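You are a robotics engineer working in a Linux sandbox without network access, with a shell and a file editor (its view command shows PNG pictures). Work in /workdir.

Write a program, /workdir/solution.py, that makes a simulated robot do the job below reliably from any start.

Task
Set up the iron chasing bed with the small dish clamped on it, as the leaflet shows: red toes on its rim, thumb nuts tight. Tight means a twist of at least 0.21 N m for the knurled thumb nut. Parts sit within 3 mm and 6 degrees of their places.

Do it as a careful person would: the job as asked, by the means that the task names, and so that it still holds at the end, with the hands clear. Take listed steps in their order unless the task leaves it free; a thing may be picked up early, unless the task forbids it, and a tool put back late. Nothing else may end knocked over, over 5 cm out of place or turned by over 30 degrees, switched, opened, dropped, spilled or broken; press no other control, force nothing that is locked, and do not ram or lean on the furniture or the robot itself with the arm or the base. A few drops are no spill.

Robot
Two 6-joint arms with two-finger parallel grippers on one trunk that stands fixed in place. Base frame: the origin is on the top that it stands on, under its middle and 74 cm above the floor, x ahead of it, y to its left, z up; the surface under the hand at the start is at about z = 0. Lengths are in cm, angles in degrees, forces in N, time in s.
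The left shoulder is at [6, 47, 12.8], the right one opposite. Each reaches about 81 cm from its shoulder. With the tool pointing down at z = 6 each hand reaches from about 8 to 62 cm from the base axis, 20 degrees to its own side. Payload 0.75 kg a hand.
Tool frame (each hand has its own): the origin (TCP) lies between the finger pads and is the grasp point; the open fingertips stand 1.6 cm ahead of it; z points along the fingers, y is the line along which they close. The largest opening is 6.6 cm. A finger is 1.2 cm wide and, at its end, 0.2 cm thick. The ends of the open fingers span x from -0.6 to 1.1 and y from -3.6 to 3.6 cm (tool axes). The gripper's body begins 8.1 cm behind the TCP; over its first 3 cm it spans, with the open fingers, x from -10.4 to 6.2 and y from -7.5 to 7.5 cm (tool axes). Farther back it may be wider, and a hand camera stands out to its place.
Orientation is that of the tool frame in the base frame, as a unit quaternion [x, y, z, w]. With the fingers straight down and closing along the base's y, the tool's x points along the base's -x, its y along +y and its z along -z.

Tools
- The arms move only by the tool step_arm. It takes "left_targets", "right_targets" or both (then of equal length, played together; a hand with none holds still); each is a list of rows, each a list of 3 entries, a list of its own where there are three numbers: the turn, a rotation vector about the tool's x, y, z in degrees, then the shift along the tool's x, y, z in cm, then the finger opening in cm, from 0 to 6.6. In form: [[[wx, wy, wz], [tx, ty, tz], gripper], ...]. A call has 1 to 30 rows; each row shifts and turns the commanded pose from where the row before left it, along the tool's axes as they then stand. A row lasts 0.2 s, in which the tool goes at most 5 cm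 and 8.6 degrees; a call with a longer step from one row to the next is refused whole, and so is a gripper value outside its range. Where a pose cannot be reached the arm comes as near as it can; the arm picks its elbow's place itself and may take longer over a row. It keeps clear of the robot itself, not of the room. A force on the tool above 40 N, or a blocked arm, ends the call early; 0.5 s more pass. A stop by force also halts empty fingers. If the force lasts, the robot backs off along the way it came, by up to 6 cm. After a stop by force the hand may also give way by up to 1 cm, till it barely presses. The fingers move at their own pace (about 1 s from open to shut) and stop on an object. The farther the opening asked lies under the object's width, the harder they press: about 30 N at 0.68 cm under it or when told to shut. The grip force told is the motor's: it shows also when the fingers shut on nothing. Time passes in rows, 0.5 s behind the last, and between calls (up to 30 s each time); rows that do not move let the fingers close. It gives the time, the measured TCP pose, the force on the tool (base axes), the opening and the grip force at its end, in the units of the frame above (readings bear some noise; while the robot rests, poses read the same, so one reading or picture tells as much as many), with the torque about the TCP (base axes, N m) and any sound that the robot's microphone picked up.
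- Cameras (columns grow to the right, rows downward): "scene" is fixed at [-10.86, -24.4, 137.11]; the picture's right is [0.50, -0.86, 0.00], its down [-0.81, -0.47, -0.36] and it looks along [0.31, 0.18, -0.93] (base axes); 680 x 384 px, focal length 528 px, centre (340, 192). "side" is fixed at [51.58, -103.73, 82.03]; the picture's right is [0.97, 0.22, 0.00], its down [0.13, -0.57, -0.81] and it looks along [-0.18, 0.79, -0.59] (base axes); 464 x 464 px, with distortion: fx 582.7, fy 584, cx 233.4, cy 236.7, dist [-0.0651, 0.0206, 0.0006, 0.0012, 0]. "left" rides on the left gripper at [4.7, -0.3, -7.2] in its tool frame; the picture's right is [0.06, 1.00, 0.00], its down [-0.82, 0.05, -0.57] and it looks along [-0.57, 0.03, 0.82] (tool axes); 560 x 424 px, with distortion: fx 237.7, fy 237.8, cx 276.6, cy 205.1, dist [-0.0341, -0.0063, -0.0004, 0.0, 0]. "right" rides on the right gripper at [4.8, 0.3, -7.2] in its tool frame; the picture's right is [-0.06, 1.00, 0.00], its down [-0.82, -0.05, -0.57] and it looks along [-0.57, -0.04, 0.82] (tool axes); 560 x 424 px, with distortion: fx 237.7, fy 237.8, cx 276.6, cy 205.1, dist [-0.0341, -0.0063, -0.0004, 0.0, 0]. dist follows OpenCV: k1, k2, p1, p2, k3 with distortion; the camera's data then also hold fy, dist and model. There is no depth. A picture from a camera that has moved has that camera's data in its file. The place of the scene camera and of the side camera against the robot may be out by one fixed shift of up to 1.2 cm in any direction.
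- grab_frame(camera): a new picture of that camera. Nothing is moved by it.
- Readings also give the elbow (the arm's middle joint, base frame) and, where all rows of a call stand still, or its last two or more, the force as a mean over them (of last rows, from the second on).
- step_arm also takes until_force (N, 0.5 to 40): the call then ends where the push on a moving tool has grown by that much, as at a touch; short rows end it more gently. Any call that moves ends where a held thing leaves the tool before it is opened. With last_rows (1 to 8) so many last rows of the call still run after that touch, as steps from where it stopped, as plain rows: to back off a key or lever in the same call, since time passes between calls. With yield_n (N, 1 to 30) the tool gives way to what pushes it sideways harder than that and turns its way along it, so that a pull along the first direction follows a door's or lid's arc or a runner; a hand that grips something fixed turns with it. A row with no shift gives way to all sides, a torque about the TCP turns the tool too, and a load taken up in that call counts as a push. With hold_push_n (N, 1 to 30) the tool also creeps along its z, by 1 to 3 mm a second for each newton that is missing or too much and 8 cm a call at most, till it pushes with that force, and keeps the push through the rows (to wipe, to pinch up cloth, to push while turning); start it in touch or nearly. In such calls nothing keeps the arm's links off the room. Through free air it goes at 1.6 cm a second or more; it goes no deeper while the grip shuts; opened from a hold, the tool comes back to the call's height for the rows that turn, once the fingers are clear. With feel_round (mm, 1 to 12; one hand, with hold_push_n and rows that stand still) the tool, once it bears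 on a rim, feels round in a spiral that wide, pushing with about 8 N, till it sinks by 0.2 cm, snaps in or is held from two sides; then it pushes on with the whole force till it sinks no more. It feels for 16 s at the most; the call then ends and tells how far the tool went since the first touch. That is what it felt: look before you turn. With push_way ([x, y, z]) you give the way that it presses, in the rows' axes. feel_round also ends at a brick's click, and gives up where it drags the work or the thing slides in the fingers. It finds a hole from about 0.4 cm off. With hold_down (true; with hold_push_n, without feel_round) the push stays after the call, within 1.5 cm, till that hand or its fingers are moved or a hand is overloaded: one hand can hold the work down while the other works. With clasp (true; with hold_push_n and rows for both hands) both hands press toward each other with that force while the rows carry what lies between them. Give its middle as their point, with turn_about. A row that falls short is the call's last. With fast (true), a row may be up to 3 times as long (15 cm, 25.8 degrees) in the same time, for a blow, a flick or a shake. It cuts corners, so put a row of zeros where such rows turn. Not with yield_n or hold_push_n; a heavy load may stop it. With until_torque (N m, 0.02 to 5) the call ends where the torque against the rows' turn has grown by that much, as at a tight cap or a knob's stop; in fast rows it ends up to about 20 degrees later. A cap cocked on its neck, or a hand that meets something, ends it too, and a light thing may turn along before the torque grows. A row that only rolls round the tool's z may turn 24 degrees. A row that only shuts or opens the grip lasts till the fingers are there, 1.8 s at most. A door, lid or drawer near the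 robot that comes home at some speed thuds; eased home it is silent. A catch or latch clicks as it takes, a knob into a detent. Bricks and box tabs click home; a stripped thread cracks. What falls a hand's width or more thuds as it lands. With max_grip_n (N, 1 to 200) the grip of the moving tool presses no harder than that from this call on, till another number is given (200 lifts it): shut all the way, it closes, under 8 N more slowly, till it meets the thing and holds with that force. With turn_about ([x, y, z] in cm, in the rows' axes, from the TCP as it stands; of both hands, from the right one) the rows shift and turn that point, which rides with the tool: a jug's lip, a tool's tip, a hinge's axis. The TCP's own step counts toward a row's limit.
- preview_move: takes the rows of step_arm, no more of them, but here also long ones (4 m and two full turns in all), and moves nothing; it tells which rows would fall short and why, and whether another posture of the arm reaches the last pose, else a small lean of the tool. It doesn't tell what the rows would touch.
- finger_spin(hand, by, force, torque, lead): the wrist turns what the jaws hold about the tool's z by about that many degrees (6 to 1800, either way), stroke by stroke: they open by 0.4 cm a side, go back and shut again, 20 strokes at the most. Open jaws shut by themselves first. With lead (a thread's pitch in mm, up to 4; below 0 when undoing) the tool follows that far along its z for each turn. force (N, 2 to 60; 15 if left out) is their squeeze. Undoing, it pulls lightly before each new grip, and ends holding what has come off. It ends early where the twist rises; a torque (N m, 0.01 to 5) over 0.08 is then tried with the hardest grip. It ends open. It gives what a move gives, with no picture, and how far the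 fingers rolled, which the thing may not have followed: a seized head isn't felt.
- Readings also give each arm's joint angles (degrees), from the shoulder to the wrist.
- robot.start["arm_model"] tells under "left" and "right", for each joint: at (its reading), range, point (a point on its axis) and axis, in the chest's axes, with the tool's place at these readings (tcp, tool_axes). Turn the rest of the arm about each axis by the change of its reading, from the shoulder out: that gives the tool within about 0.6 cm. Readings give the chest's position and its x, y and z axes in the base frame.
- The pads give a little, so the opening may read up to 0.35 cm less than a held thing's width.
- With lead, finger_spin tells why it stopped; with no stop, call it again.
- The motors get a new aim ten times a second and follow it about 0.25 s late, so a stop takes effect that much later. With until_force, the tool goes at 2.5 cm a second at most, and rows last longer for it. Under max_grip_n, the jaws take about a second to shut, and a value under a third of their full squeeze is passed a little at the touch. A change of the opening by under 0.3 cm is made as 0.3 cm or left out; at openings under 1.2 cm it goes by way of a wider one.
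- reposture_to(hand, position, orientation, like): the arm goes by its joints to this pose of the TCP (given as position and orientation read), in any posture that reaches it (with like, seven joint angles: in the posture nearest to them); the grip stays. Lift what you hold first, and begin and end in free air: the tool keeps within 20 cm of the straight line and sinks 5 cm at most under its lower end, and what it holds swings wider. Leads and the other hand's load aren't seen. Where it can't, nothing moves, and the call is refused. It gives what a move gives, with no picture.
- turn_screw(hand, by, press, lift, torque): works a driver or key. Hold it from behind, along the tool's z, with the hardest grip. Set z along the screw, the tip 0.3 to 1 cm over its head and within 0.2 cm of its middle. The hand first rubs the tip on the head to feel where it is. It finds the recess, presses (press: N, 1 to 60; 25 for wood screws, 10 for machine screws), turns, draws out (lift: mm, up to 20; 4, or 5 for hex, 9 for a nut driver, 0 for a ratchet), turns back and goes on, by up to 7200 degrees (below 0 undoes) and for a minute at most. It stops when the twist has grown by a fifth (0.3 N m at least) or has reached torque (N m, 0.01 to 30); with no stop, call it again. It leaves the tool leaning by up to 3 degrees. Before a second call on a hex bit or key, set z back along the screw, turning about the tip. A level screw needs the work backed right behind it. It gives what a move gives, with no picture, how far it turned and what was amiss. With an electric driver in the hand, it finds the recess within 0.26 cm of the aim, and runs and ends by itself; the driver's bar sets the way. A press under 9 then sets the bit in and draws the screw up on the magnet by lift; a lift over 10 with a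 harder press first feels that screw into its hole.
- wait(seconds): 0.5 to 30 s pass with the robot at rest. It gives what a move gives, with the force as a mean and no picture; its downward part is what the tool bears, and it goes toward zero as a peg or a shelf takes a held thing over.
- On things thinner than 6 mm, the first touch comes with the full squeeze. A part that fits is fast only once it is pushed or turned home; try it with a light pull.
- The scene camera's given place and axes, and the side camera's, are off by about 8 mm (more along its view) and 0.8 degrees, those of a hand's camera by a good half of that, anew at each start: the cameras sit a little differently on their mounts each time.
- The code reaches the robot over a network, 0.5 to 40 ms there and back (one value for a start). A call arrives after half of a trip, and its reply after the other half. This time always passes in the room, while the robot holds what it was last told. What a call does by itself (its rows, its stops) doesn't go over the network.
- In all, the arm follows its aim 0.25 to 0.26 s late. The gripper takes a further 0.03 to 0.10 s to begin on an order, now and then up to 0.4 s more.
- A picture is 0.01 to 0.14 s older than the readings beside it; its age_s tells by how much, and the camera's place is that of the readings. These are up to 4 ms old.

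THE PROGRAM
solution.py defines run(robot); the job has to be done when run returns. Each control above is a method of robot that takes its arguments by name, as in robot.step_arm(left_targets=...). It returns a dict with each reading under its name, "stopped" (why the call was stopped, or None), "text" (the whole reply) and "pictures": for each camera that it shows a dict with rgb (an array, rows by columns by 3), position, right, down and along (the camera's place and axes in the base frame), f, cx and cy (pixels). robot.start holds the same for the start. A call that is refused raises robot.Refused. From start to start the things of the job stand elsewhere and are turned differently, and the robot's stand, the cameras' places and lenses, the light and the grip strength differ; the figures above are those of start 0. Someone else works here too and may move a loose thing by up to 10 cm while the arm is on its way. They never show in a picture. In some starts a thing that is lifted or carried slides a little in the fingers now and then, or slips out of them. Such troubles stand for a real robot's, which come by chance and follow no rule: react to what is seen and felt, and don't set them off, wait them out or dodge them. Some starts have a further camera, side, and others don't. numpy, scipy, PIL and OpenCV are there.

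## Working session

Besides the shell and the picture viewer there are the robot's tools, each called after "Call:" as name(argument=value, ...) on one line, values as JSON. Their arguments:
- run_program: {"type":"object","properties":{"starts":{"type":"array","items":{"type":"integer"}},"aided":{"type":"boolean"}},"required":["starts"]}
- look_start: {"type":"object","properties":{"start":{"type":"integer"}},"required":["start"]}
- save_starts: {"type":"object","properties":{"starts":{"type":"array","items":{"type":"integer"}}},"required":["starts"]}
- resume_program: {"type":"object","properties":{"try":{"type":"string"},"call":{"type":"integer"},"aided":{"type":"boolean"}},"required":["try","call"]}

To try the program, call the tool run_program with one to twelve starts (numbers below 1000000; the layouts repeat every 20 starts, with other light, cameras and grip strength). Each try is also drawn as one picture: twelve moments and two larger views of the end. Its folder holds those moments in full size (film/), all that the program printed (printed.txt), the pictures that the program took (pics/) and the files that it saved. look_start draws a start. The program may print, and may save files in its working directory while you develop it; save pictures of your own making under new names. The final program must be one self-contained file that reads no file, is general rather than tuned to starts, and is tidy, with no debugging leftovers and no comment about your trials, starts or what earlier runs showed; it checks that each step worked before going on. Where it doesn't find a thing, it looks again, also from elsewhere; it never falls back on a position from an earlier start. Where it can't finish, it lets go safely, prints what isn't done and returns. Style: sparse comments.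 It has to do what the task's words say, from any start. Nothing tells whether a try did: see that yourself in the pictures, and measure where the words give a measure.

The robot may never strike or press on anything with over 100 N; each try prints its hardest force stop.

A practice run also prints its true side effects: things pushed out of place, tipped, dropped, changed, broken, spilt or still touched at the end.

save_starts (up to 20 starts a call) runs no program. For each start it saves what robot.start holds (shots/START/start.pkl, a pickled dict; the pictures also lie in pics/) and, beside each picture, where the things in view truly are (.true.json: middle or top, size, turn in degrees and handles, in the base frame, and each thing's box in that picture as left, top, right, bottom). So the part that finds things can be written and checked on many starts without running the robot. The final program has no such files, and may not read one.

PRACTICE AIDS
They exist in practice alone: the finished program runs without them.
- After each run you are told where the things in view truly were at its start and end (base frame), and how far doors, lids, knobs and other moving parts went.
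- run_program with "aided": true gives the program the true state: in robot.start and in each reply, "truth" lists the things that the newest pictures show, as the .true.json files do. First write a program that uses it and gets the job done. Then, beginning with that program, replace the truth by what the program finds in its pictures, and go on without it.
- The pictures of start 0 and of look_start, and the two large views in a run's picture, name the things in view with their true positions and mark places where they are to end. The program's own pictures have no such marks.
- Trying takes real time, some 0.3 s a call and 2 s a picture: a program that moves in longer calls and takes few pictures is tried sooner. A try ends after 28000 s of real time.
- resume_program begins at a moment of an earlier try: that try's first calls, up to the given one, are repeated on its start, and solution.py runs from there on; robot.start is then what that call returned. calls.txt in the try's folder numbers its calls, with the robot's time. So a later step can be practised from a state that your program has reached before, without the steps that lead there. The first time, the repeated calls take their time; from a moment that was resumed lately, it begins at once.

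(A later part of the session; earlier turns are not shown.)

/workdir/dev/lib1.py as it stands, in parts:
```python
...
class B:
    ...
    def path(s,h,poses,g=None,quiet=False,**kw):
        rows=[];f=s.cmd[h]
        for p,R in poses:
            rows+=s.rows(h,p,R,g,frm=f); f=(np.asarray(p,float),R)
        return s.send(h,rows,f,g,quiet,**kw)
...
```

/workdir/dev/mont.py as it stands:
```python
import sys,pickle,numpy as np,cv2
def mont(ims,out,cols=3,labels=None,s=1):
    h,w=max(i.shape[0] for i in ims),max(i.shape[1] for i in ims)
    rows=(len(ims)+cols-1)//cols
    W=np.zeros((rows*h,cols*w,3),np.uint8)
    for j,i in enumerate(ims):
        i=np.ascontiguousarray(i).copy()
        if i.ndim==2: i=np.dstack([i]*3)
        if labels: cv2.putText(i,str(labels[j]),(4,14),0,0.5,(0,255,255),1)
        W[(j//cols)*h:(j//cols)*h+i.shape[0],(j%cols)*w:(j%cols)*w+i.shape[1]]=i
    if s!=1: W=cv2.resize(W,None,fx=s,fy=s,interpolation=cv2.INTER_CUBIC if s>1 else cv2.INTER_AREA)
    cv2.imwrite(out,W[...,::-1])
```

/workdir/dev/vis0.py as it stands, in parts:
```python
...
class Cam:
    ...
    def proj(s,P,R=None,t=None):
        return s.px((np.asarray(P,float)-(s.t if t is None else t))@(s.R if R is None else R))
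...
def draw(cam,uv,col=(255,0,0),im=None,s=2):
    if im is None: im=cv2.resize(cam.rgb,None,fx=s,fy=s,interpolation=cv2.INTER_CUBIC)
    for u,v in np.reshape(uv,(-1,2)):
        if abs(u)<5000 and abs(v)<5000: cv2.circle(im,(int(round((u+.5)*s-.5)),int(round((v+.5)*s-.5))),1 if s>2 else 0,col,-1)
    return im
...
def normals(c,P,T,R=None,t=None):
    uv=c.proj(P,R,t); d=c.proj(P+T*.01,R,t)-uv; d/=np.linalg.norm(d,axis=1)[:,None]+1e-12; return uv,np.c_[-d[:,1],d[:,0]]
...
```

```bash
cd /workdir; cat > /tmp/a.py <<'E'
import sys; sys.path.insert(0,'/workdir/dev')
from vis0 import *
import json,glob
ims=[];lab=[]
for s in range(20):
    S=pickle.load(open(f'/workdir/shots/{s}/start.pkl','rb'))
    T={}
    for f in glob.glob(f'/workdir/shots/{s}/pics/*.true.json'):
        j=json.load(open(f))
        for t in (j if isinstance(j,list) else j.get('things',j)): T[t['name']]=t
    b=np.array(T['iron chasing bed']['centre']); print(s,b[:2],T['iron chasing bed']['yaw'],'board',np.array(T['beige felt board']['centre'])[:2]-b[:2],T['beige felt board']['yaw'],'leaf',np.array(T['leaflet']['centre'])[:2]-b[:2],T['leaflet']['yaw'],T['leaflet']['size'],S['chest position'],S['arm_model']['left']['point'][0])
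    if 'side' in S['pictures'] and len(ims)<6:
        c=Cam(S['pictures']['side'])
        for h in('left','right'):
            p=np.array(S[h+'_position']);R=Rot.from_quat(S[h+'_orientation']).as_matrix()
            u,v=c.proj(p+R@[-2,0,-9])
            if 70<u<c.rgb.shape[1]-70 and 60<v<c.rgb.shape[0]-60:
                P=[[x,y,z] for x in np.linspace(-10.4,6.2,30) for y in(-7.5,7.5) for z in(-8.1,)]+[[x,y,-8.1] for x in(-10.4,6.2) for y in np.linspace(-7.5,7.5,30)]+[[0,0,z] for z in np.arange(-20,2,1)]
                im=draw(c,c.proj(np.array(P)@R.T+p),(0,255,0),s=3)
                ims.append(im[max(0,int(v*3)-280):int(v*3)+280,max(0,int(u*3)-280):int(u*3)+280]); lab.append(f'{s}{h}')
mont(ims,'/tmp/m.png',cols=3,labels=lab)
E
python3 /tmp/a.py
```

```text
0 [36.   2.5] -90.0 board [0. 0.] -90.0 leaf [26.8  1.5] -91.0 [42.0, 19.3, 26.5] [0.01, 0.02, 12.81] [6.0, 47.0, -4.8]
1 [31.   2.5] -90.0 board [0. 0.] -90.0 leaf [27.5  0. ] -90.0 [42.0, 19.3, 26.5] [0.02, 0.02, 12.79] [6.0, 47.0, -4.8]
2 [31.   2.5] -90.0 board [0. 0.] -90.0 leaf [26.9  1.5] -90.0 [42.0, 19.3, 26.5] [0.0, -0.02, 12.79] [6.0, 47.0, -4.8]
3 [36.4  7.5] -90.0 board [0. 0.] -90.0 leaf [27.9 -0.4] -90.0 [42.0, 19.3, 26.5] [-0.01, 0.0, 12.79] [6.0, 47.0, -4.8]
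4 [36.   7.5] -88.0 board [0. 0.] -88.0 leaf [28.7 -3.7] -90.0 [42.0, 19.3, 26.5] [-0.0, 0.0, 12.8] [6.0, 47.0, -4.8]
5 [31.5  5.7] -90.0 board [0. 0.] -90.0 leaf [26.7 -4.8] -91.0 [42.0, 19.3, 26.5] [-0.0, -0.01, 12.81] [6.0, 47.0, -4.8]
6 [36.3 10. ] -91.0 board [0. 0.] -91.0 leaf [28.2 -4.9] -90.0 [42.0, 19.3, 26.5] [0.0, 0.01, 12.8] [6.0, 47.0, -4.8]
7 [31.   2.5] -90.0 board [0. 0.] -90.0 leaf [28.3 -1.9] -90.0 [42.0, 19.3, 26.5] [0.0, 0.01, 12.81] [6.0, 47.0, -4.8]
8 [31.1  4.2] -89.0 board [0. 0.] -89.0 leaf [27.7 -2.4] -90.0 [42.0, 19.3, 26.5] [0.01, -0.01, 12.79] [6.0, 47.0, -4.8]
9 [31.6 10. ] -98.0 board [-0.6 -7.5] -90.0 leaf [27.4 -9.5] -93.0 [42.0, 19.3, 26.5] [-0.0, -0.0, 12.8] [6.0, 47.0, -4.8]
10 [31.   2.5] -90.0 board [0. 0.] -90.0 leaf [27.8  1.8] -90.0 [42.0, 19.3, 26.5] [-0.02, -0.01, 12.8] [6.0, 47.0, -4.8]
11 [36.6 11.5] -89.0 board [0. 0.] -89.0 leaf [27.8 -3.4] -91.0 [42.0, 19.3, 26.5] [0.01, -0.01, 12.8] [6.0, 47.0, -4.8]
12 [35.3 12.4] -90.0 board [0. 0.] -90.0 leaf [ 29.4 -10.2] -90.0 [42.0, 19.3, 26.5] [0.0, 0.01, 12.81] [6.0, 47.0, -4.8]
13 [29.  12.3] 86.0 board [ 1.9 -1.9] -92.0 leaf [30.3 -4.2] -90.0 [42.0, 19.3, 26.5] [0.01, -0.0, 12.8] [6.0, 47.0, -4.8]
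14 [31.6  2.4] -89.0 board [0. 0.] -89.0 leaf [27.8 -3.9] -89.0 [42.0, 19.3, 26.5] [0.02, -0.01, 12.79] [6.0, 47.0, -4.8]
15 [31.7  3.1] -89.0 board [0. 0.] -89.0 leaf [27.3 -2.2] -91.0 [42.0, 19.3, 26.5] [0.0, -0.01, 12.8] [6.0, 47.0, -4.8]
16 [36.   7.5] -90.0 board [0. 0.] -90.0 leaf [28.3 -1. ] -92.0 [42.0, 19.3, 26.5] [0.0, 0.01, 12.81] [6.0, 47.0, -4.8]
17 [37.6  8.5] 5.0 board [-1.6 -1. ] -90.0 leaf [25.9 -1. ] -90.0 [42.0, 19.3, 26.5] [-0.0, -0.02, 12.81] [6.0, 47.0, -4.8]
18 [35.1  7.5] -168.0 board [ 1.1 -0.1] -90.0 leaf [29.5 -2.5] -90.0 [42.0, 19.3, 26.5] [0.01, -0.02, 12.79] [6.0, 47.0, -4.8]
19 [31.   2.5] -90.0 board [0. 0.] -90.0 leaf [26.6 -4.8] -90.0 [42.0, 19.3, 26.5] [0.01, 0.01, 12.79] [6.0, 47.0, -4.8]
```

View /tmp/m.png

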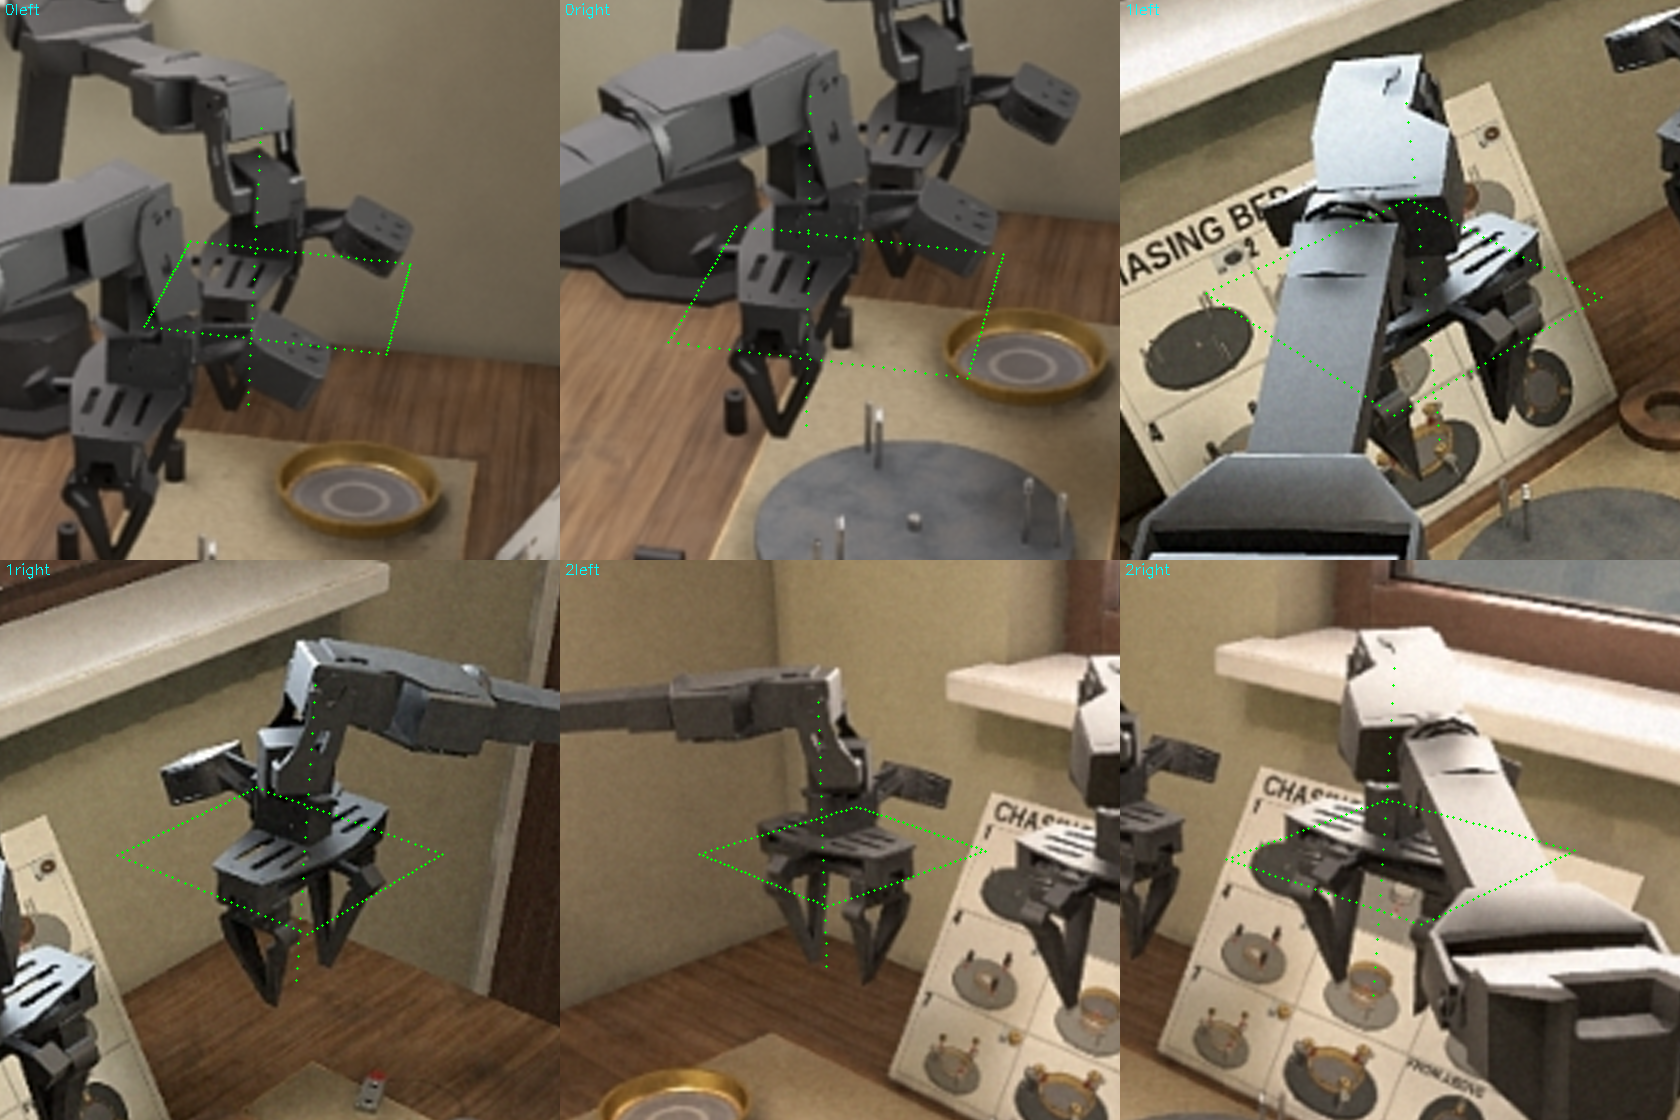

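```bash
mkdir -p /workdir/dev/src; cd /workdir/dev/src
cat > a_geo.py <<'E'
"""Sets up the chasing bed: stake, ring, pillars, dish, clamp fingers and thumb nuts.

Lengths are in cm, angles in degrees, poses are 4 x 4 matrices. Both arms are first
calibrated on the bed; every part is then found by fitting its edges to hand camera pictures.
"""
import cv2
import numpy as np
from scipy.spatial.transform import Rotation

X, Y, Z = np.eye(3)
BOARD_TOP, BED_TOP = 1.0, 2.6
STUD_RADIUS, GUIDE_RADIUS, STUD_HEIGHT, GUIDE_HEIGHT = 8.5, 11.0, 5.9, 5.0
TIP, WIDE = 1.6, 6.6


class Trouble(Exception):
    """A step did not work out."""


# ---------------------------------------------------------------- poses

def frame(turn=(0, 0, 0), at=(0, 0, 0)):
    turn, at = np.array(turn, float), np.asarray(at, float)
    pose = np.zeros(np.broadcast_shapes(turn.shape, at.shape)[:-1] + (4, 4))
    matrix = Rotation.from_rotvec(turn.reshape(-1, 3), degrees=True).as_matrix()
    pose[..., :3, :3] = matrix.reshape(turn.shape[:-1] + (3, 3))
    pose[..., :3, 3] = at
    pose[..., 3, 3] = 1
    return pose


def about(axis, angle):
    return frame(np.multiply.outer(angle, axis))


def shift(at):
    return frame(at=at)


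def nudge(x):
    return frame(x[..., 3:6], x[..., :3])


def inv(pose):
    return np.linalg.inv(pose)


def apply(pose, points):
    return points @ np.swapaxes(pose[..., :3, :3], -1, -2) + pose[..., None, :3, 3]


def turn_of(pose):
    turn = Rotation.from_matrix(pose[..., :3, :3].reshape(-1, 3, 3)).as_rotvec(degrees=True)
    return turn.reshape(pose.shape[:-2] + (3,))


def spot(pose):
    return pose[..., :3, 3]


def length(v):
    return np.linalg.norm(v, axis=-1)


def unit(v):
    return v / (length(v)[..., None] + 1e-12)


def angle(u, v):
    return np.degrees(np.arccos(np.clip((unit(u) * unit(v)).sum(-1), -1, 1)))


def heading(v):
    return np.degrees(np.arctan2(v[..., 1], v[..., 0]))


def radial(azimuth):
    a = np.radians(azimuth)
    return np.stack([np.cos(a), np.sin(a), 0 * a], -1)


def grid(*axes):
    return np.stack(np.meshgrid(*axes, indexing="ij"), -1).reshape(-1, len(axes))


def pairs(first, second):
    return (np.reshape(first, (-1, 1, 4, 4)) @ np.reshape(second, (1, -1, 4, 4))).reshape(-1, 4, 4)


DOWN = about(Y, 180.0)

E
cat > b_shapes.py <<'E'

# ---------------------------------------------------------------- shapes
# An edge is a row of point, tangent, outward direction, expected colour step and length.

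ANY, LIGHTER, WARMER = np.zeros(3), np.ones(3) / 3, np.array([1.0, 0, -1.0])


def edge_rows(points, tangent, outward, step, each):
    rows = np.empty((len(points), 13))
    rows[:, :3], rows[:, 3:6], rows[:, 6:9], rows[:, 9:12], rows[:, 12] = points, tangent, outward, step, each
    return rows


def circle(radius, centre, step=ANY):
    n = int(np.clip(22 * radius ** 0.7, 12, 120))
    out = radial(np.arange(n) * 360 / n)
    return edge_rows(centre + radius * out, np.cross(Z, out), out, step, 2 * np.pi * radius / n)


def line(start, end, outward, step=ANY, n=None):
    start, span = np.asarray(start, float), np.subtract(end, start)
    n = n or int(np.clip(3.5 * length(span) ** 0.7, 1, 60))
    return edge_rows(start + np.outer((np.arange(n) + 0.5) / n, span), unit(span), outward, step, length(span) / n)


class Lathe:
    """A solid of revolution about z, given by its outline as (radius, height) from the bottom up."""

    def __init__(self, outline, rims, bore=0.0, step=ANY):
        self.r, self.z = np.array(outline, float).T
        self.bore, self.step = bore, step
        self.radius, self.bottom, self.top = self.r.max(), self.z[0], self.z[-1]
        self.rims = np.vstack([circle(r, z * Z, *step) for r, z, *step in rims])
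        self.hull = np.vstack([r * radial(np.arange(0, 360, 30 if r < 3 else 15)) + z * Z for r, z in outline])

    def gap(self, p):
        r, z = np.hypot(p[..., 0], p[..., 1]), p[..., 2]
        side = np.maximum(r - np.interp(z, self.z, self.r), self.bore - r if self.bore else -9)
        return np.maximum(side, np.maximum(self.bottom - z, z - self.top))

    def edges(self, eye):
        rows = [self.rims]
        for r0, z0, r1, z1 in zip(self.r, self.z, self.r[1:], self.z[1:]):
            lean = (r0 + (r1 - r0) / max(z1 - z0, 1e-3) * (eye[2] - z0)) / (np.hypot(*eye[:2]) + 1e-9)
            if abs(lean) < 1 and z1 - z0 > 0.25:
                for out in radial(heading(eye) + np.degrees(np.arccos(lean)) * np.array([1, -1])):
                    rows.append(line(r0 * out + z0 * Z, r1 * out + z1 * Z, out, self.step))
        return np.vstack(rows)


class Slab:
    """A convex polygon, counter-clockwise, between two heights."""

    def __init__(self, corners, bottom, top, marks=(), step=ANY):
        self.corners = np.c_[corners, np.zeros(len(corners))]
        self.bottom, self.top, self.radius = bottom, top, length(self.corners).max()
        ends = np.roll(self.corners, -1, 0)
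        self.normals = unit(np.cross(ends - self.corners, Z))
        self.rims = np.vstack([line(a + z * Z, b + z * Z, n, step) for z in (bottom, top)
                               for a, b, n in zip(self.corners, ends, self.normals)] + list(marks))
        self.hull = np.vstack([c + z * Z for z in (bottom, top) for c in (self.corners, (self.corners + ends) / 2)])

    def gap(self, p):
        side = (p @ self.normals.T - (self.corners * self.normals).sum(1)).max(-1)
        return np.maximum(side, np.maximum(self.bottom - p[..., 2], p[..., 2] - self.top))

    def edges(self, eye):
        return self.rims


class Bed:
    """The disc with its pins; the origin is the middle of its face and x runs through a stud."""
    disc = Lathe([(12.2, -1.6), (12.2, 0)], [(12.2, 0, WARMER)])
    boss = Lathe([(0.5, 0), (0.5, 1.2)], [(0.42, 1.2)])
    stud = Lathe([(0.29, 0), (0.29, STUD_HEIGHT - 0.1)], [(0.22, STUD_HEIGHT)])
    guide = Lathe([(0.28, 0), (0.28, GUIDE_HEIGHT - 0.1)], [(0.2, GUIDE_HEIGHT)])

    def __init__(self, with_pins=True):
        self.pins = [(self.boss, np.zeros(3))] * with_pins
        for out in radial(np.arange(3 * with_pins) * 120):
            self.pins += [(self.stud, STUD_RADIUS * out), (self.guide, GUIDE_RADIUS * out)]

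    def gap(self, p):
        return self.disc.gap(p)

    def edges(self, eye):
        rim = self.disc.rims.copy()
        facing = ((eye - rim[:, :3]) * rim[:, 6:9]).sum(1) / eye[2]
        rim[facing > 0, 9:12] = -LIGHTER
        rows = [rim[(facing < 0) | (facing > 0.25)]]
        for pin, foot in self.pins:
            e = pin.edges(eye - foot)
            e = e[(e[:, 2] > 0.8) & (e[:, 6:9] @ unit((eye - foot) * [1, 1, 0]) < 0.2)]
            e[:, :3] += foot
            rows.append(e)
        return np.vstack(rows)


class Jaws:
    """The fingers' outline in the tool frame: the tip's two corners and a point up each side."""
    corners = np.array([[0.834, 0.032, 1.647], [-0.165, 0, 1.573], [1.764, 2.333, -3.352], [-2.572, 0.669, -4.852]])

    def __init__(self, opening):
        self.sides = [(self.corners + Y * opening / 2) * [1, s, 1] for s in (1, -1)]

    def gap(self, p):
        return np.ones(p.shape[:-1])

    def edges(self, eye):
        rows = []
        for (a, b, c, d), s in zip(self.sides, (1, -1)):
            rows += [line(a + 0.03 * (c - a), a + 0.9 * (c - a), Z, LIGHTER, 22),
                     line(b + 0.03 * (d - b), b + 0.9 * (d - b), -s * Y, LIGHTER, 22),
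                     line(a + 0.2 * (b - a), a + 0.8 * (b - a), Z - s * Y, LIGHTER, 8)]
        return np.vstack(rows)

E
cat > c_view.py <<'E'

# ---------------------------------------------------------------- pictures

MARCH = np.r_[0.06, 0.15, 0.3, np.arange(0.5, 14, 0.4)]


def sample(image, uv):
    uv = uv.astype(np.float32)
    return cv2.remap(image, uv[..., 0], uv[..., 1], cv2.INTER_LINEAR, borderMode=cv2.BORDER_REPLICATE)


def camera_of(picture):
    pose = shift(picture["position"])
    axes = np.array([picture["right"], picture["down"], picture["along"]]).T
    pose[:3, :3] = Rotation.from_matrix(axes).as_matrix()
    return pose


class View:
    """A hand camera picture together with the arm's joint readings."""

    def __init__(self, arm, picture, opening):
        self.arm, self.opening = arm, opening
        self.q = arm.joints(camera_of(picture) @ inv(arm.told_mount))[0]
        self.f = np.array([picture["f"], picture.get("fy", picture["f"])])
        self.c = np.array([picture["cx"], picture["cy"]])
        self.dist = np.array(picture.get("dist", np.zeros(5)), float)
        self.image = cv2.GaussianBlur(np.float32(picture["rgb"]), (0, 0), 0.6)
        self.size = np.array(self.image.shape[1::-1])
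        self.update()

    def update(self):
        self.pose = self.arm.tool(self.q) @ self.arm.mount
        self.free = np.zeros(self.size[::-1], np.uint8)
        self.free[4:-4, 4:-4] = 1
        w, h = self.size
        for side, rim in zip(Jaws(self.opening).sides, (2 * w, -w)):
            a, b, c, d = self.project(apply(inv(self.arm.mount), side))
            outline = np.int32([a, b, d, (d[0], h), (rim, h), (rim, c[1] - 12), c - (0, 2)])
            cv2.fillPoly(self.free, [outline], 0)
            cv2.polylines(self.free, [outline], True, 0, 5)

    def project(self, p):
        a = p[..., :2] / np.maximum(p[..., 2:], 0.05)
        k1, k2, p1, p2, k3 = self.dist
        r2 = np.minimum((a * a).sum(-1, keepdims=True), 3)
        scale = 1 + r2 * (k1 + r2 * (k2 + r2 * k3)) + 2 * (a @ [p2, p1])[..., None]
        return (a * scale + r2 * [p2, p1]) * self.f + self.c

    def pixel(self, points):
        return self.project(apply(inv(self.pose), points))

    def rays(self, uv):
        k = np.array([[self.f[0], 0, self.c[0]], [0, self.f[1], self.c[1]], [0, 0, 1]])
        a = cv2.undistortPoints(np.reshape(uv, (-1, 1, 2)).astype(float), k, self.dist).reshape(-1, 2)
        return unit(np.c_[a, np.ones(len(a))] @ self.pose[:3, :3].T)

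    def shows(self, uv):
        at = np.clip(np.round(uv), 0, self.size - 1).astype(int)
        return self.free[at[..., 1], at[..., 0]] > 0

    def outline(self, shape, pose, others=()):
        """The shape's edges that nothing hides, with their pixels, normals and lengths in the picture."""
        eye = spot(inv(pose))
        e = shape.edges(eye)
        way = unit(eye - e[:, :3])[:, None]
        seen = shape.gap(e[:, None, :3] + way * MARCH[:12, None]).min(1) > -0.015
        for other, place in others:
            ray = apply(inv(pose) @ inv(pose @ inv(place) @ inv(pose)) if False else inv(place) @ pose, e[:, None, :3] + way * MARCH[:, None])
            seen &= other.gap(ray).min(1) > 0.05
        e = e[seen]
        uv, ahead, beside = self.project(apply(pose, e[:, :3] + 0.01 * np.stack([0 * e[:, :3], e[:, 3:6], e[:, 6:9]])))
        normal = unit(ahead - uv)[:, ::-1] * [-1, 1]
        normal *= np.where((normal * (beside - uv)).sum(1) < 0, -1, 1)[:, None]
        return e, uv, normal, length(ahead - uv) * 100 * e[:, 12]

    def scan(self, uv, normal, step, reach):
        """The offset along each normal of the clearest edge within reach, and how clear it is."""
        k = np.arange(-reach - 1, reach + 1.01, 0.5)
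        lanes = uv[:, None] + normal[:, None] * k[:, None]
        profile = sum(sample(self.image, lanes + j * normal[:, None, ::-1] * [-1, 1]) for j in (-1, 0, 1)) / 3
        slope, level = profile[:, 2:] - profile[:, :-2], profile[:, 1:-1] + 25
        signed = step.any(1)[:, None]
        contrast = np.where(signed, (slope / level * step[:, None]).sum(2), length(slope / level) / 1.6)
        rise = np.where(signed & (abs(step.sum(1, keepdims=True)) < 0.1), contrast, length(slope))
        low, mid, high = rise[:, :-2], rise[:, 1:-1], rise[:, 2:]
        offset = k[2:-2] + 0.25 * (low - high) / np.minimum(low - 2 * mid + high, -1e-6)
        contrast = np.maximum(contrast[:, 1:-1], 0) * (mid >= low) * (mid >= high)
        best = np.argmax(np.sqrt(contrast) * np.exp(-0.5 * (k[2:-2] / (reach * 0.7 + 0.4)) ** 2), 1)
        offset, contrast = (a[np.arange(len(uv)), best] for a in (offset, contrast))
        return np.where(contrast > 0, offset, 0), contrast ** 2 / (contrast ** 2 + 0.05 ** 2)

    def match(self, shape, pose, reach, others=()):
        e, uv, normal, span = self.outline(shape, pose, others)
        keep = self.shows(uv) | isinstance(shape, Jaws)
        e, uv, normal, span = e[keep], uv[keep], normal[keep], span[keep]
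        offset, clear = self.scan(uv, normal, e[:, 9:12], reach) if len(e) else (span, span)
        return e[:, :3], uv + normal * offset[:, None], normal, clear, np.minimum(span, 4) / 4


def fit(shape, views, poses_of, x, sigma, reaches, others=None, mean=None):
    """Adjusts x until the shape's edges, at poses_of(x) in the views' camera frames, meet the pictures'.

    Gives x, the share of the edges that were found, their amount, and the covariance of x.
    """
    x = np.array(x, float)
    mean = x.copy() if mean is None else mean
    prior = np.diag(1 / np.square(sigma))
    for reach in reaches:
        poses = poses_of(x + 1e-3 * np.eye(len(x) + 1, len(x), -1))
        errors, clear, weight = [], [], []
        for i, view in enumerate(views):
            near = [(s, inv(view.pose) @ place) for s, place in others or ()]
            points, uv, normal, c, w = view.match(shape, poses[0, i], reach, near)
            errors.append(((view.project(apply(poses[:, i], points)) - uv) * normal).sum(-1))
            clear.append(c)
            weight.append(w)
        errors, clear, weight = np.hstack(errors), np.hstack(clear), np.hstack(weight)
        slope, change = (errors[1:] - errors[0]).T / 1e-3, np.zeros(len(x))
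        for _ in range(5):
            miss = errors[0] + slope @ change
            w = clear * weight / (1 + (miss / (0.25 * reach + 0.1)) ** 2)
            information = slope.T @ (slope * w[:, None]) + prior
            change = -np.linalg.solve(information, slope.T @ (w * errors[0]) + prior @ (x - mean))
        x += change
    found = (weight * clear * np.exp(-(miss / 0.9) ** 2)).sum()
    return x, found / (weight.sum() + 3), weight.sum(), inv(information)

E
sed -i 's/apply(inv(pose) @ inv(pose @ inv(place) @ inv(pose)) if False else inv(place) @ pose, /apply(inv(place) @ pose, /' c_view.py
cat > d_arm.py <<'E'

# ---------------------------------------------------------------- arms

class Arm:
    """One arm. Joints: azimuth, upper arm from the vertical, elbow, forearm roll, wrist pitch, tool roll."""
    # Spread of the joint offsets, the base's shift and tilt, and the tool's shift and tilt.
    SPREAD = np.array([2.5] * 6 + [1.0] * 3 + [0.7] * 2 + [0.12] * 3 + [0.4] * 2)

    def __init__(self, robot, side):
        self.robot, self.side = robot, side
        model = robot.start["arm_model"][side]
        points = np.array(model["point"] + [model["tcp"]]) + robot.start["chest position"]
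        self.shoulder = points[1]
        self.upper, self.fore, self.hand = length(np.diff(points[[1, 3, 5, 7]], axis=0))
        self.errors = np.zeros(len(self.SPREAD))
        self.read(robot.start)
        self.told_mount = self.mount = inv(self.reading) @ camera_of(robot.start["pictures"][side])
        self.aim, self.grip = self.reading, WIDE
        # Per joint, the middle and half width of the band of aims in which friction holds it still.
        self.band = np.array([[0, -0.3, 0.2, 0, -0.1, 0], [0.22, 0.8, 0.55, 0.25, 0.22, 0.22]]).T
        self.doubt = np.tile(np.diag([0.1, 0.03]), (6, 1, 1))

    def read(self, reply):
        self.reply = reply
        self.reading = shift(reply[self.side + "_position"])
        self.reading[:3, :3] = Rotation.from_quat(reply[self.side + "_orientation"]).as_matrix()
        self.q = self.joints(self.reading)[0]
        self.opening = reply[self.side + "_opening"]

    def forward(self, q):
        q = np.moveaxis(q, -1, 0)
        elbow = shift(self.shoulder) @ about(Z, q[0]) @ about(Y, q[1]) @ shift(Z * self.upper)
        wrist = elbow @ about(Y, q[2]) @ shift(Z * self.fore)
        return wrist @ about(Z, q[3]) @ about(Y, q[4]) @ about(Z, q[5]) @ shift(Z * self.hand)

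    def joints(self, pose):
        w = spot(pose) - self.hand * pose[..., :3, 2] - self.shoulder
        cosine = ((w * w).sum(-1) - self.upper ** 2 - self.fore ** 2) / (2 * self.upper * self.fore)
        elbow = np.arccos(np.clip(cosine, -1, 1))
        upper = angle(w, Z) - np.degrees(np.arctan2(self.fore * np.sin(elbow), self.upper + self.fore * np.cos(elbow)))
        m = about(Y, -upper - np.degrees(elbow)) @ about(Z, -heading(w)) @ pose
        q = np.stack([heading(w), upper, np.degrees(elbow), heading(m[..., :3, 2]), angle(m[..., :3, 2], Z),
                      heading(m[..., 2, :3] * [-1, 1, 1])], -1)
        return q, cosine < 1

    def ends(self, errors):
        level = np.zeros_like(errors[..., :1])
        base = frame(np.concatenate([errors[..., 9:11], level], -1), errors[..., 6:9])
        tip = frame(np.concatenate([errors[..., 14:16], level], -1), errors[..., 11:14])
        return shift(self.shoulder) @ base @ shift(-self.shoulder), tip

    def tool(self, q=None, errors=None):
        """Where the tool truly is at these joint readings."""
        errors = self.errors if errors is None else errors
        base, tip = self.ends(errors)
        return base @ self.forward((self.q if q is None else q) + errors[..., :6]) @ tip

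    def solve(self, pose):
        """The joint readings that truly bring the tool to this pose, and whether the arm can take them."""
        base, tip = self.ends(self.errors)
        q, ok = self.joints(inv(base) @ pose @ inv(tip))
        q = q - self.errors[:6]
        return q, ok & (q > [-120, -60, 12, -130, 14, -168]).all(-1) & (q < [120, 78, 155, 130, 122, 168]).all(-1)

    def look(self):
        picture = self.robot.grab_frame(camera=self.side)["pictures"][self.side]
        view = View(self, picture, self.opening)
        self.q = view.q
        return view

E
cat > /workdir/dev/mk.sh <<'E'
#!/bin/bash
# builds dev/core.py from the pieces
cd /workdir/dev; cat src/[a-y]_*.py > core.py
E
chmod +x /workdir/dev/mk.sh; /workdir/dev/mk.sh
cat > /workdir/dev/dbg.py <<'E'
import sys; sys.path.insert(0,'/workdir/dev')
import pickle,time,types
from core import *
from mont import mont
np.set_printoptions(precision=2,suppress=True,linewidth=190)
def fake(start):
    r=types.SimpleNamespace(); r.start=start; return r
def overlay(v,items,s=3,box=None,pad=25):
    im=cv2.resize(np.clip(v.image,0,255).astype(np.uint8),None,fx=s,fy=s,interpolation=cv2.INTER_CUBIC); allp=[]
    for shape,T in items:
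        e,uv,n,sp=v.outline(shape,T); ok=v.shows(uv)|isinstance(shape,Jaws); allp.append(uv[ok])
        for (a,b),k in zip(uv,ok):
            if k: cv2.circle(im,(int(round((a+.5)*s-.5)),int(round((b+.5)*s-.5))),1 if s>2 else 0,(0,255,0),-1)
    if box:
        p=np.vstack(allp); c=(p.min(0)+p.max(0))/2 if len(p) else v.c
        im=cv2.getRectSubPix(im,(box,box),tuple(float(round(a)) for a in c*s))
    return im
E
cd /workdir; cat > /tmp/a.py <<'E'
import sys; sys.path.insert(0,'/workdir/dev')
from dbg import *
for s in range(0,20,3):
    S=pickle.load(open(f'/workdir/shots/{s}/start.pkl','rb'))
    for h in('left','right'):
        a=Arm(fake(S),h); print(s,h,a.q,S[h+'_joint angles'],turn_of(a.told_mount),spot(a.told_mount),a.upper,a.hand,np.abs(a.forward(a.q)-a.reading).max().round(5))
E
python3 /tmp/a.py
```

```text
0 left [-52.54  30.26  53.3    0.04  97.42 -52.19] [52.5, 19.1, 0.0, 64.4, 0.1, 97.5, 52.1] [-28.04 -26.41  83.61] [ 4.78 -0.37 -7.18] 30.58402360710572 19.973149476234337 0.0
0 right [50.52 20.06 61.73  0.06 98.86 50.07] [50.5, 8.9, 0.0, 72.8, 0.1, 99.0, 50.2] [-26.82 -28.53  90.31] [ 4.78  0.25 -7.14] 30.58907321250515 19.971714998967922 0.0
3 left [-40.31  16.82  71.95   0.16  92.11 -40.08] [40.3, 5.6, 0.0, 83.1, -0.1, 92.2, 40.1] [-28.02 -26.34  83.54] [ 4.69 -0.32 -7.15] 30.586163538436793 19.972884118223895 0.0
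3 right [51.5  25.23 60.6   0.02 95.06 51.28] [51.5, 14.0, 0.0, 71.8, 0.0, 95.1, 51.2] [-26.83 -28.53  90.15] [ 4.69  0.25 -7.13] 30.587920818519198 19.97266882517206 0.0
6 left [-9.45  8.04 73.8   0.21 99.   -9.42] [9.4, -3.1, 0.0, 85.0, -0.1, 99.1, 9.3] [-28.04 -26.49  83.68] [ 4.73 -0.32 -7.2 ] 30.583426884507233 19.972456033247386 0.0
6 right [ 63.61  51.18  18.21   0.   111.64  63.38] [63.6, 39.7, 0.0, 29.8, 0.0, 111.4, 63.4] [-26.97 -28.5   90.26] [ 4.72  0.22 -7.17] 30.588966965231112 19.97281652646917 0.0
9 left [-53.27  34.29  46.8    0.05  99.73 -52.92] [53.3, 23.1, 0.0, 57.9, 0.0, 99.9, 52.9] [-28.08 -26.35  83.67] [ 4.78 -0.26 -7.17] 30.591126164298036 19.972566184644375 0.0
9 right [ 51.59  26.75  51.33   0.02 102.81  51.25] [51.6, 15.5, 0.0, 62.6, 0.1, 102.8, 51.3] [-26.85 -28.56  90.3 ] [ 4.77  0.32 -7.14] 30.58910426933094 19.982544882972235 0.0
12 left [-49.25  10.21  69.13   0.11 101.48 -49.  ] [49.2, -1.0, 0.0, 80.3, 0.0, 101.6, 49.0] [-28.08 -26.33  83.6 ] [ 4.74 -0.35 -7.19] 30.586019682201215 19.9722282182034 0.0
12 right [ 53.96  38.78  39.78  -0.01 102.43  53.73] [54.0, 27.5, 0.0, 51.1, 0.0, 102.4, 53.7] [-26.95 -28.43  90.29] [ 4.78  0.22 -7.12] 30.5922441151348 19.97269385936709 0.0
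15 left [-40.19  16.58  72.22   0.07  92.01 -39.96] [40.2, 5.4, 0.0, 83.4, 0.0, 92.1, 40.0] [-27.94 -26.37  83.56] [ 4.72 -0.28 -7.19] 30.591956459174032 19.98232468958504 0.0
15 right [ 53.46  35.22  45.51  -0.14 100.03  53.21] [53.4, 24.1, 0.0, 56.6, -0.1, 100.2, 53.2] [-26.67 -28.51  90.24] [ 4.7   0.31 -7.16] 30.58983327839496 19.972333363931224 0.0
18 left [-50.77  22.48  54.42   0.08 103.92 -50.52] [50.8, 11.4, 0.0, 65.5, 0.0, 104.0, 50.5] [-28.01 -26.5   83.53] [ 4.75 -0.38 -7.16] 30.585305295190363 19.98225212532361 0.0
18 right [51.9  26.87 58.02 -0.14 96.02 51.66] [51.9, 15.6, 0.0, 69.3, -0.1, 96.0, 51.6] [-26.81 -28.58  90.17] [ 4.78  0.24 -7.14] 30.591381139137866 19.972773968580324 0.0
```

```bash
cd /workdir; cat > /tmp/a.py <<'E'
import sys; sys.path.insert(0,'/workdir/dev')
from dbg import *
np.set_printoptions(precision=3)
for run,s in(('005_start2',2),('005_start4',4),('003_start16',16)):
    S=pickle.load(open(f'/workdir/shots/{s}/start.pkl','rb')); L=pickle.load(open(f'/workdir/runs/{run}/log.pkl','rb'))
    for h in('left','right'):
        a=Arm(fake(S),h); M=[]
        for l in L:
            if l[1]==h:
                a.read(l[2]); m=inv(a.reading)@camera_of(l[3]); M.append(np.r_[spot(m),turn_of(m)])
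        if M: print(s,h,np.r_[spot(a.told_mount),turn_of(a.told_mount)],np.mean(M,0),np.std(M,0),len(M))
E
python3 /tmp/a.py
```

```text
2 left [  4.757  -0.208  -7.176 -27.893 -26.491  83.61 ] [  4.787  -0.256  -7.181 -28.037 -26.564  83.615] [0.034 0.04  0.017 0.118 0.09  0.069] 40
2 right [  4.814   0.388  -7.096 -26.618 -28.64   90.295] [  4.797   0.314  -7.074 -26.755 -28.497  90.235] [0.033 0.035 0.016 0.083 0.104 0.06 ] 34
4 left [  4.786  -0.221  -7.185 -27.964 -26.444  83.648] [  4.787  -0.282  -7.175 -28.011 -26.485  83.663] [0.031 0.038 0.017 0.078 0.093 0.065] 40
4 right [  4.8     0.333  -7.157 -26.724 -28.567  90.249] [  4.742   0.324  -7.128 -26.832 -28.512  90.283] [0.041 0.029 0.02  0.095 0.08  0.058] 36
16 left [  4.681  -0.277  -7.157 -28.023 -26.414  83.741] [  4.692  -0.282  -7.135 -28.016 -26.456  83.737] [0.02  0.011 0.012 0.046 0.088 0.049] 8
16 right [  4.69    0.268  -7.148 -26.828 -28.528  90.392] [  4.717   0.271  -7.132 -26.818 -28.604  90.29 ] [0.027 0.024 0.018 0.049 0.065 0.06 ] 27
```

```bash
cd /workdir/dev/src
cat > e_calib.py <<'E'

# ---------------------------------------------------------------- calibration

def find_bed(view):
    """The middle of the large grey disc, as it appears from this view."""
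    xs, ys = np.arange(0, 70, 0.5), np.arange(-40, 45, 0.5)
    uv = view.pixel(grid(xs, ys, [BED_TOP])).reshape(len(xs), len(ys), 2)
    colour = np.log(sample(view.image, uv) + 10)
    seen, warmth = np.float32(view.shows(uv)), np.clip(colour @ WARMER, -0.2, 0.6).astype(np.float32)
    r = length(grid(*[np.arange(-15, 15.1, 0.5)] * 2)).reshape(61, 61)
    means, shares = [], []
    for band in ((r > 8) & (r < 11.7), (r > 12.7) & (r < 14.7)):
        kernel = np.float32(band / band.sum())
        shares.append(cv2.filter2D(seen, -1, kernel, borderType=cv2.BORDER_CONSTANT))
        means.append(cv2.filter2D(seen * warmth, -1, kernel, borderType=cv2.BORDER_CONSTANT) / (shares[-1] + 1e-3))
    score = (means[1] - means[0]) * np.minimum(np.minimum(*shares) / 0.5, 1) ** 2
    i, j = np.unravel_index(score.argmax(), score.shape)
    return np.array([xs[i], ys[j], BED_TOP]), score.max()


def fit_mount(arm, views):
    """Finds how the camera sits on the hand from the fingers' outline."""
    def poses_of(x):
        return np.repeat(inv(arm.told_mount @ nudge(x))[:, None], len(views), 1)

    tries = [fit(Jaws(WIDE), views, poses_of, [0, 0, depth, 0, 0, 0], [0.6] * 6, (24, 16, 8, 4, 2, 2), mean=np.zeros(6))
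             for depth in (0, -0.7, 0.7)]
    x, share = max(tries, key=lambda t: t[1])[:2]
    arm.mount = arm.told_mount @ nudge(x)
    return share


def calibrate(arm, views, bed, bed_known):
    """Fits the arm's errors, and the bed's pose unless it is known, to pictures of the bed."""
    q, n = np.array([v.q for v in views]), len(arm.SPREAD)
    sigma = np.r_[arm.SPREAD, [1e-4] * 3 if bed_known else [5, 5, 20]]

    def bed_at(x):
        return shift(x[..., n:] * [1, 1, 0]) @ bed @ about(Z, x[..., -1])

    def poses_of(x):
        return inv(arm.tool(q, x[:, None, :n]) @ arm.mount) @ bed_at(x)[:, None]

    def miss(x):
        error = views[0].project(spot(poses_of(x[None])[0])) - middles
        return np.r_[error.ravel() / 5, x / sigma]

    middles = np.array([v.pixel(find_bed(v)[0][None])[0] for v in views])
    x, zero = least_squares(miss, np.zeros(n + 3), loss="soft_l1", x_scale=sigma).x, np.zeros(n + 3)
    x = fit(Bed(False), views, poses_of, x, sigma, (16, 12, 8, 5, 3, 2), mean=zero)[0]
    if not bed_known:
        turns = np.arange(-60, 60, 0.5)
        clear = [sum(pin_evidence(v, p @ about(Z, t)) for v, p in zip(views, poses_of(x[None])[0])) for t in turns[::2]]
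        x[-1] = zero[-1] = x[-1] + turns[::2][np.argmax(clear)]
    tries = []
    for t in (0, -1.2, 1.2, -2.4, 2.4) if bed_known else (0,):
        turned = x.copy()
        turned[0] += t
        turned[6:8] += (spot(bed) - arm.shoulder - about(Z, t)[:3, :3] @ (spot(bed) - arm.shoulder))[:2]
        tries.append(fit(Bed(), views, poses_of, turned, sigma, (4, 3, 2, 2), mean=zero))
    x, share = max(tries, key=lambda t: t[1])[:2]
    arm.errors = x[:n]
    for view in views:
        view.update()
    return bed_at(x), share


def pin_evidence(view, pose):
    _, uv, _, clear, weight = view.match(Bed(), pose, 2)
    return (clear * weight).sum()

E
sed -i 's/^from scipy.spatial.transform import Rotation/from scipy.optimize import least_squares\nfrom scipy.spatial.transform import Rotation/' a_geo.py; ../mk.sh
cd /workdir; cat > /tmp/a.py <<'E'
import sys; sys.path.insert(0,'/workdir/dev')
from dbg import *
OUT={};ims=[]
for run,s in(('005_start2',2),('005_start4',4)):
    S=pickle.load(open(f'/workdir/shots/{s}/start.pkl','rb')); L=pickle.load(open(f'/workdir/runs/{run}/log.pkl','rb'))
    bed=None
    for h in('left','right'):
        a=Arm(fake(S),h); allv=[View(a,l[3],6.6) for l in L if l[1]==h and l[0]=='bed']; vs=allv[::3] if h=='left' else allv[:10]
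        t=time.time(); sh=fit_mount(a,vs[:5]); d=inv(a.told_mount)@a.mount; print(s,h,'mount',spot(d),turn_of(d),sh,time.time()-t)
        for v in allv: v.update()
        print([ (np.round(f[0][:2],1).tolist(),round(float(f[1]),2)) for f in map(find_bed,vs)])
        t=time.time()
        known=bed is not None
        bed,sh=calibrate(a,vs,bed if known else shift(find_bed(vs[0])[0]),known); print(spot(bed),turn_of(bed),sh,a.errors,time.time()-t)
        E=[]
        for v in allv:
            v.update(); x,sh,am,cov=fit(Bed(),[v],lambda x:(inv(v.pose@nudge(x))@bed)[:,None],np.zeros(6),[.3]*3+[.6]*3,(4,3,2,2)); E.append(np.r_[x,sh,am/100])
        print(' per view',np.mean(E,0),np.std(E,0))
        ims.append(overlay(allv[1],[(Bed(),inv(allv[1].pose)@bed),(Jaws(6.6),inv(a.mount))],s=2)[:600,100:1020])
        OUT[s,h]=(a.errors,a.mount,bed)
pickle.dump(OUT,open('/tmp/cal.pkl','wb'))
mont(ims,'/tmp/m.png',cols=2)
E
python3 /tmp/a.py
```

```text
2 left mount [-0.28 -0.   -0.54] [0.21 0.19 0.19] 0.8527164504527319 0.11060619354248047
[([32.5, 5.0], 0.29), ([31.5, 5.5], 0.31), ([30.5, 6.0], 0.3), ([32.0, 5.5], 0.28), ([29.5, 4.5], 0.3), ([31.5, 6.0], 0.31), ([31.0, 6.0], 0.33), ([31.0, 6.0], 0.33), ([31.0, 5.0], 0.29), ([32.0, 6.0], 0.31)]
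[32.16  2.46  2.6 ] [ 0.    0.   -0.35] 0.5052655417687704 [ 0.35 -0.75 -0.18 -1.55 -3.63  3.28  0.01  0.1  -0.06  0.17  0.54  0.04  0.05 -0.    0.29 -0.14] 2.220973014831543
 per view [ 0.03 -0.02 -0.01 -0.06 -0.11  0.1   0.53  1.69] [0.05 0.06 0.04 0.12 0.12 0.12 0.03 0.18]
2 right mount [-0.24  0.77  0.09] [-0.06  0.07 -0.01] 0.8500733733618993 0.11208200454711914
[([31.0, 2.5], 0.31), ([31.0, 2.5], 0.33), ([30.5, 1.5], 0.31), ([30.5, 3.0], 0.29), ([30.5, 1.5], 0.31), ([30.5, 2.0], 0.29), ([30.0, 1.5], 0.29), ([30.0, 2.0], 0.31), ([31.0, 2.5], 0.3), ([30.5, 2.5], 0.32)]
[32.16  2.46  2.6 ] [ 0.    0.   -0.35] 0.5310251612140318 [-0.39  0.24  0.05 -1.   -1.    1.17  0.31  0.13 -0.02  0.07 -0.11 -0.    0.05  0.01  0.04 -0.29] 0.6916394233703613
 per view [ 0.02 -0.   -0.01 -0.03 -0.04 -0.02  0.57  1.67] [0.05 0.04 0.04 0.09 0.08 0.14 0.04 0.17]
4 left mount [ 0.12  0.2  -0.82] [0.1  0.74 0.24] 0.8694154377929081 0.1063392162322998
[([36.0, 7.5], 0.32), ([36.0, 7.0], 0.32), ([36.0, 6.5], 0.3), ([36.5, 7.0], 0.33), ([36.5, 6.5], 0.29), ([35.5, 7.5], 0.36), ([36.0, 7.0], 0.32), ([35.5, 7.5], 0.35), ([36.0, 7.5], 0.31), ([35.5, 7.5], 0.32)]
[35.87  7.61  2.6 ] [0.   0.   1.68] 0.5037706958883448 [-0.02  0.13  0.1   0.62  0.25 -2.11 -0.01  0.   -0.04  0.34 -0.36  0.12  0.06 -0.1   0.19 -0.35] 2.124469041824341
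 per view [ 0.01 -0.02  0.   -0.05 -0.02  0.01  0.55  1.7 ] [0.05 0.05 0.04 0.12 0.12 0.1  0.03 0.18]
4 right mount [-0.41 -0.03 -0.97] [ 0.22 -0.29  0.41] 0.8581686730392666 0.09554290771484375
[([35.0, 8.0], 0.34), ([34.0, 5.5], 0.33), ([35.5, 8.5], 0.16), ([34.5, 5.5], 0.32), ([35.0, 7.5], 0.36), ([32.5, 6.0], 0.26), ([34.5, 7.0], 0.36), ([35.5, 7.5], 0.34), ([35.0, 7.5], 0.32), ([34.5, 8.0], 0.29)]
[35.87  7.61  2.6 ] [0.   0.   1.68] 0.5354887116803939 [ 1.41  0.77 -0.08 -4.19 -1.36  4.07 -0.43  0.21 -0.08 -0.04 -0.64  0.06  0.1  -0.05  0.08 -0.16] 0.582550048828125
 per view [-0.05 -0.01  0.01 -0.04  0.09 -0.    0.58  1.73] [0.04 0.06 0.04 0.1  0.07 0.11 0.04 0.13]
```

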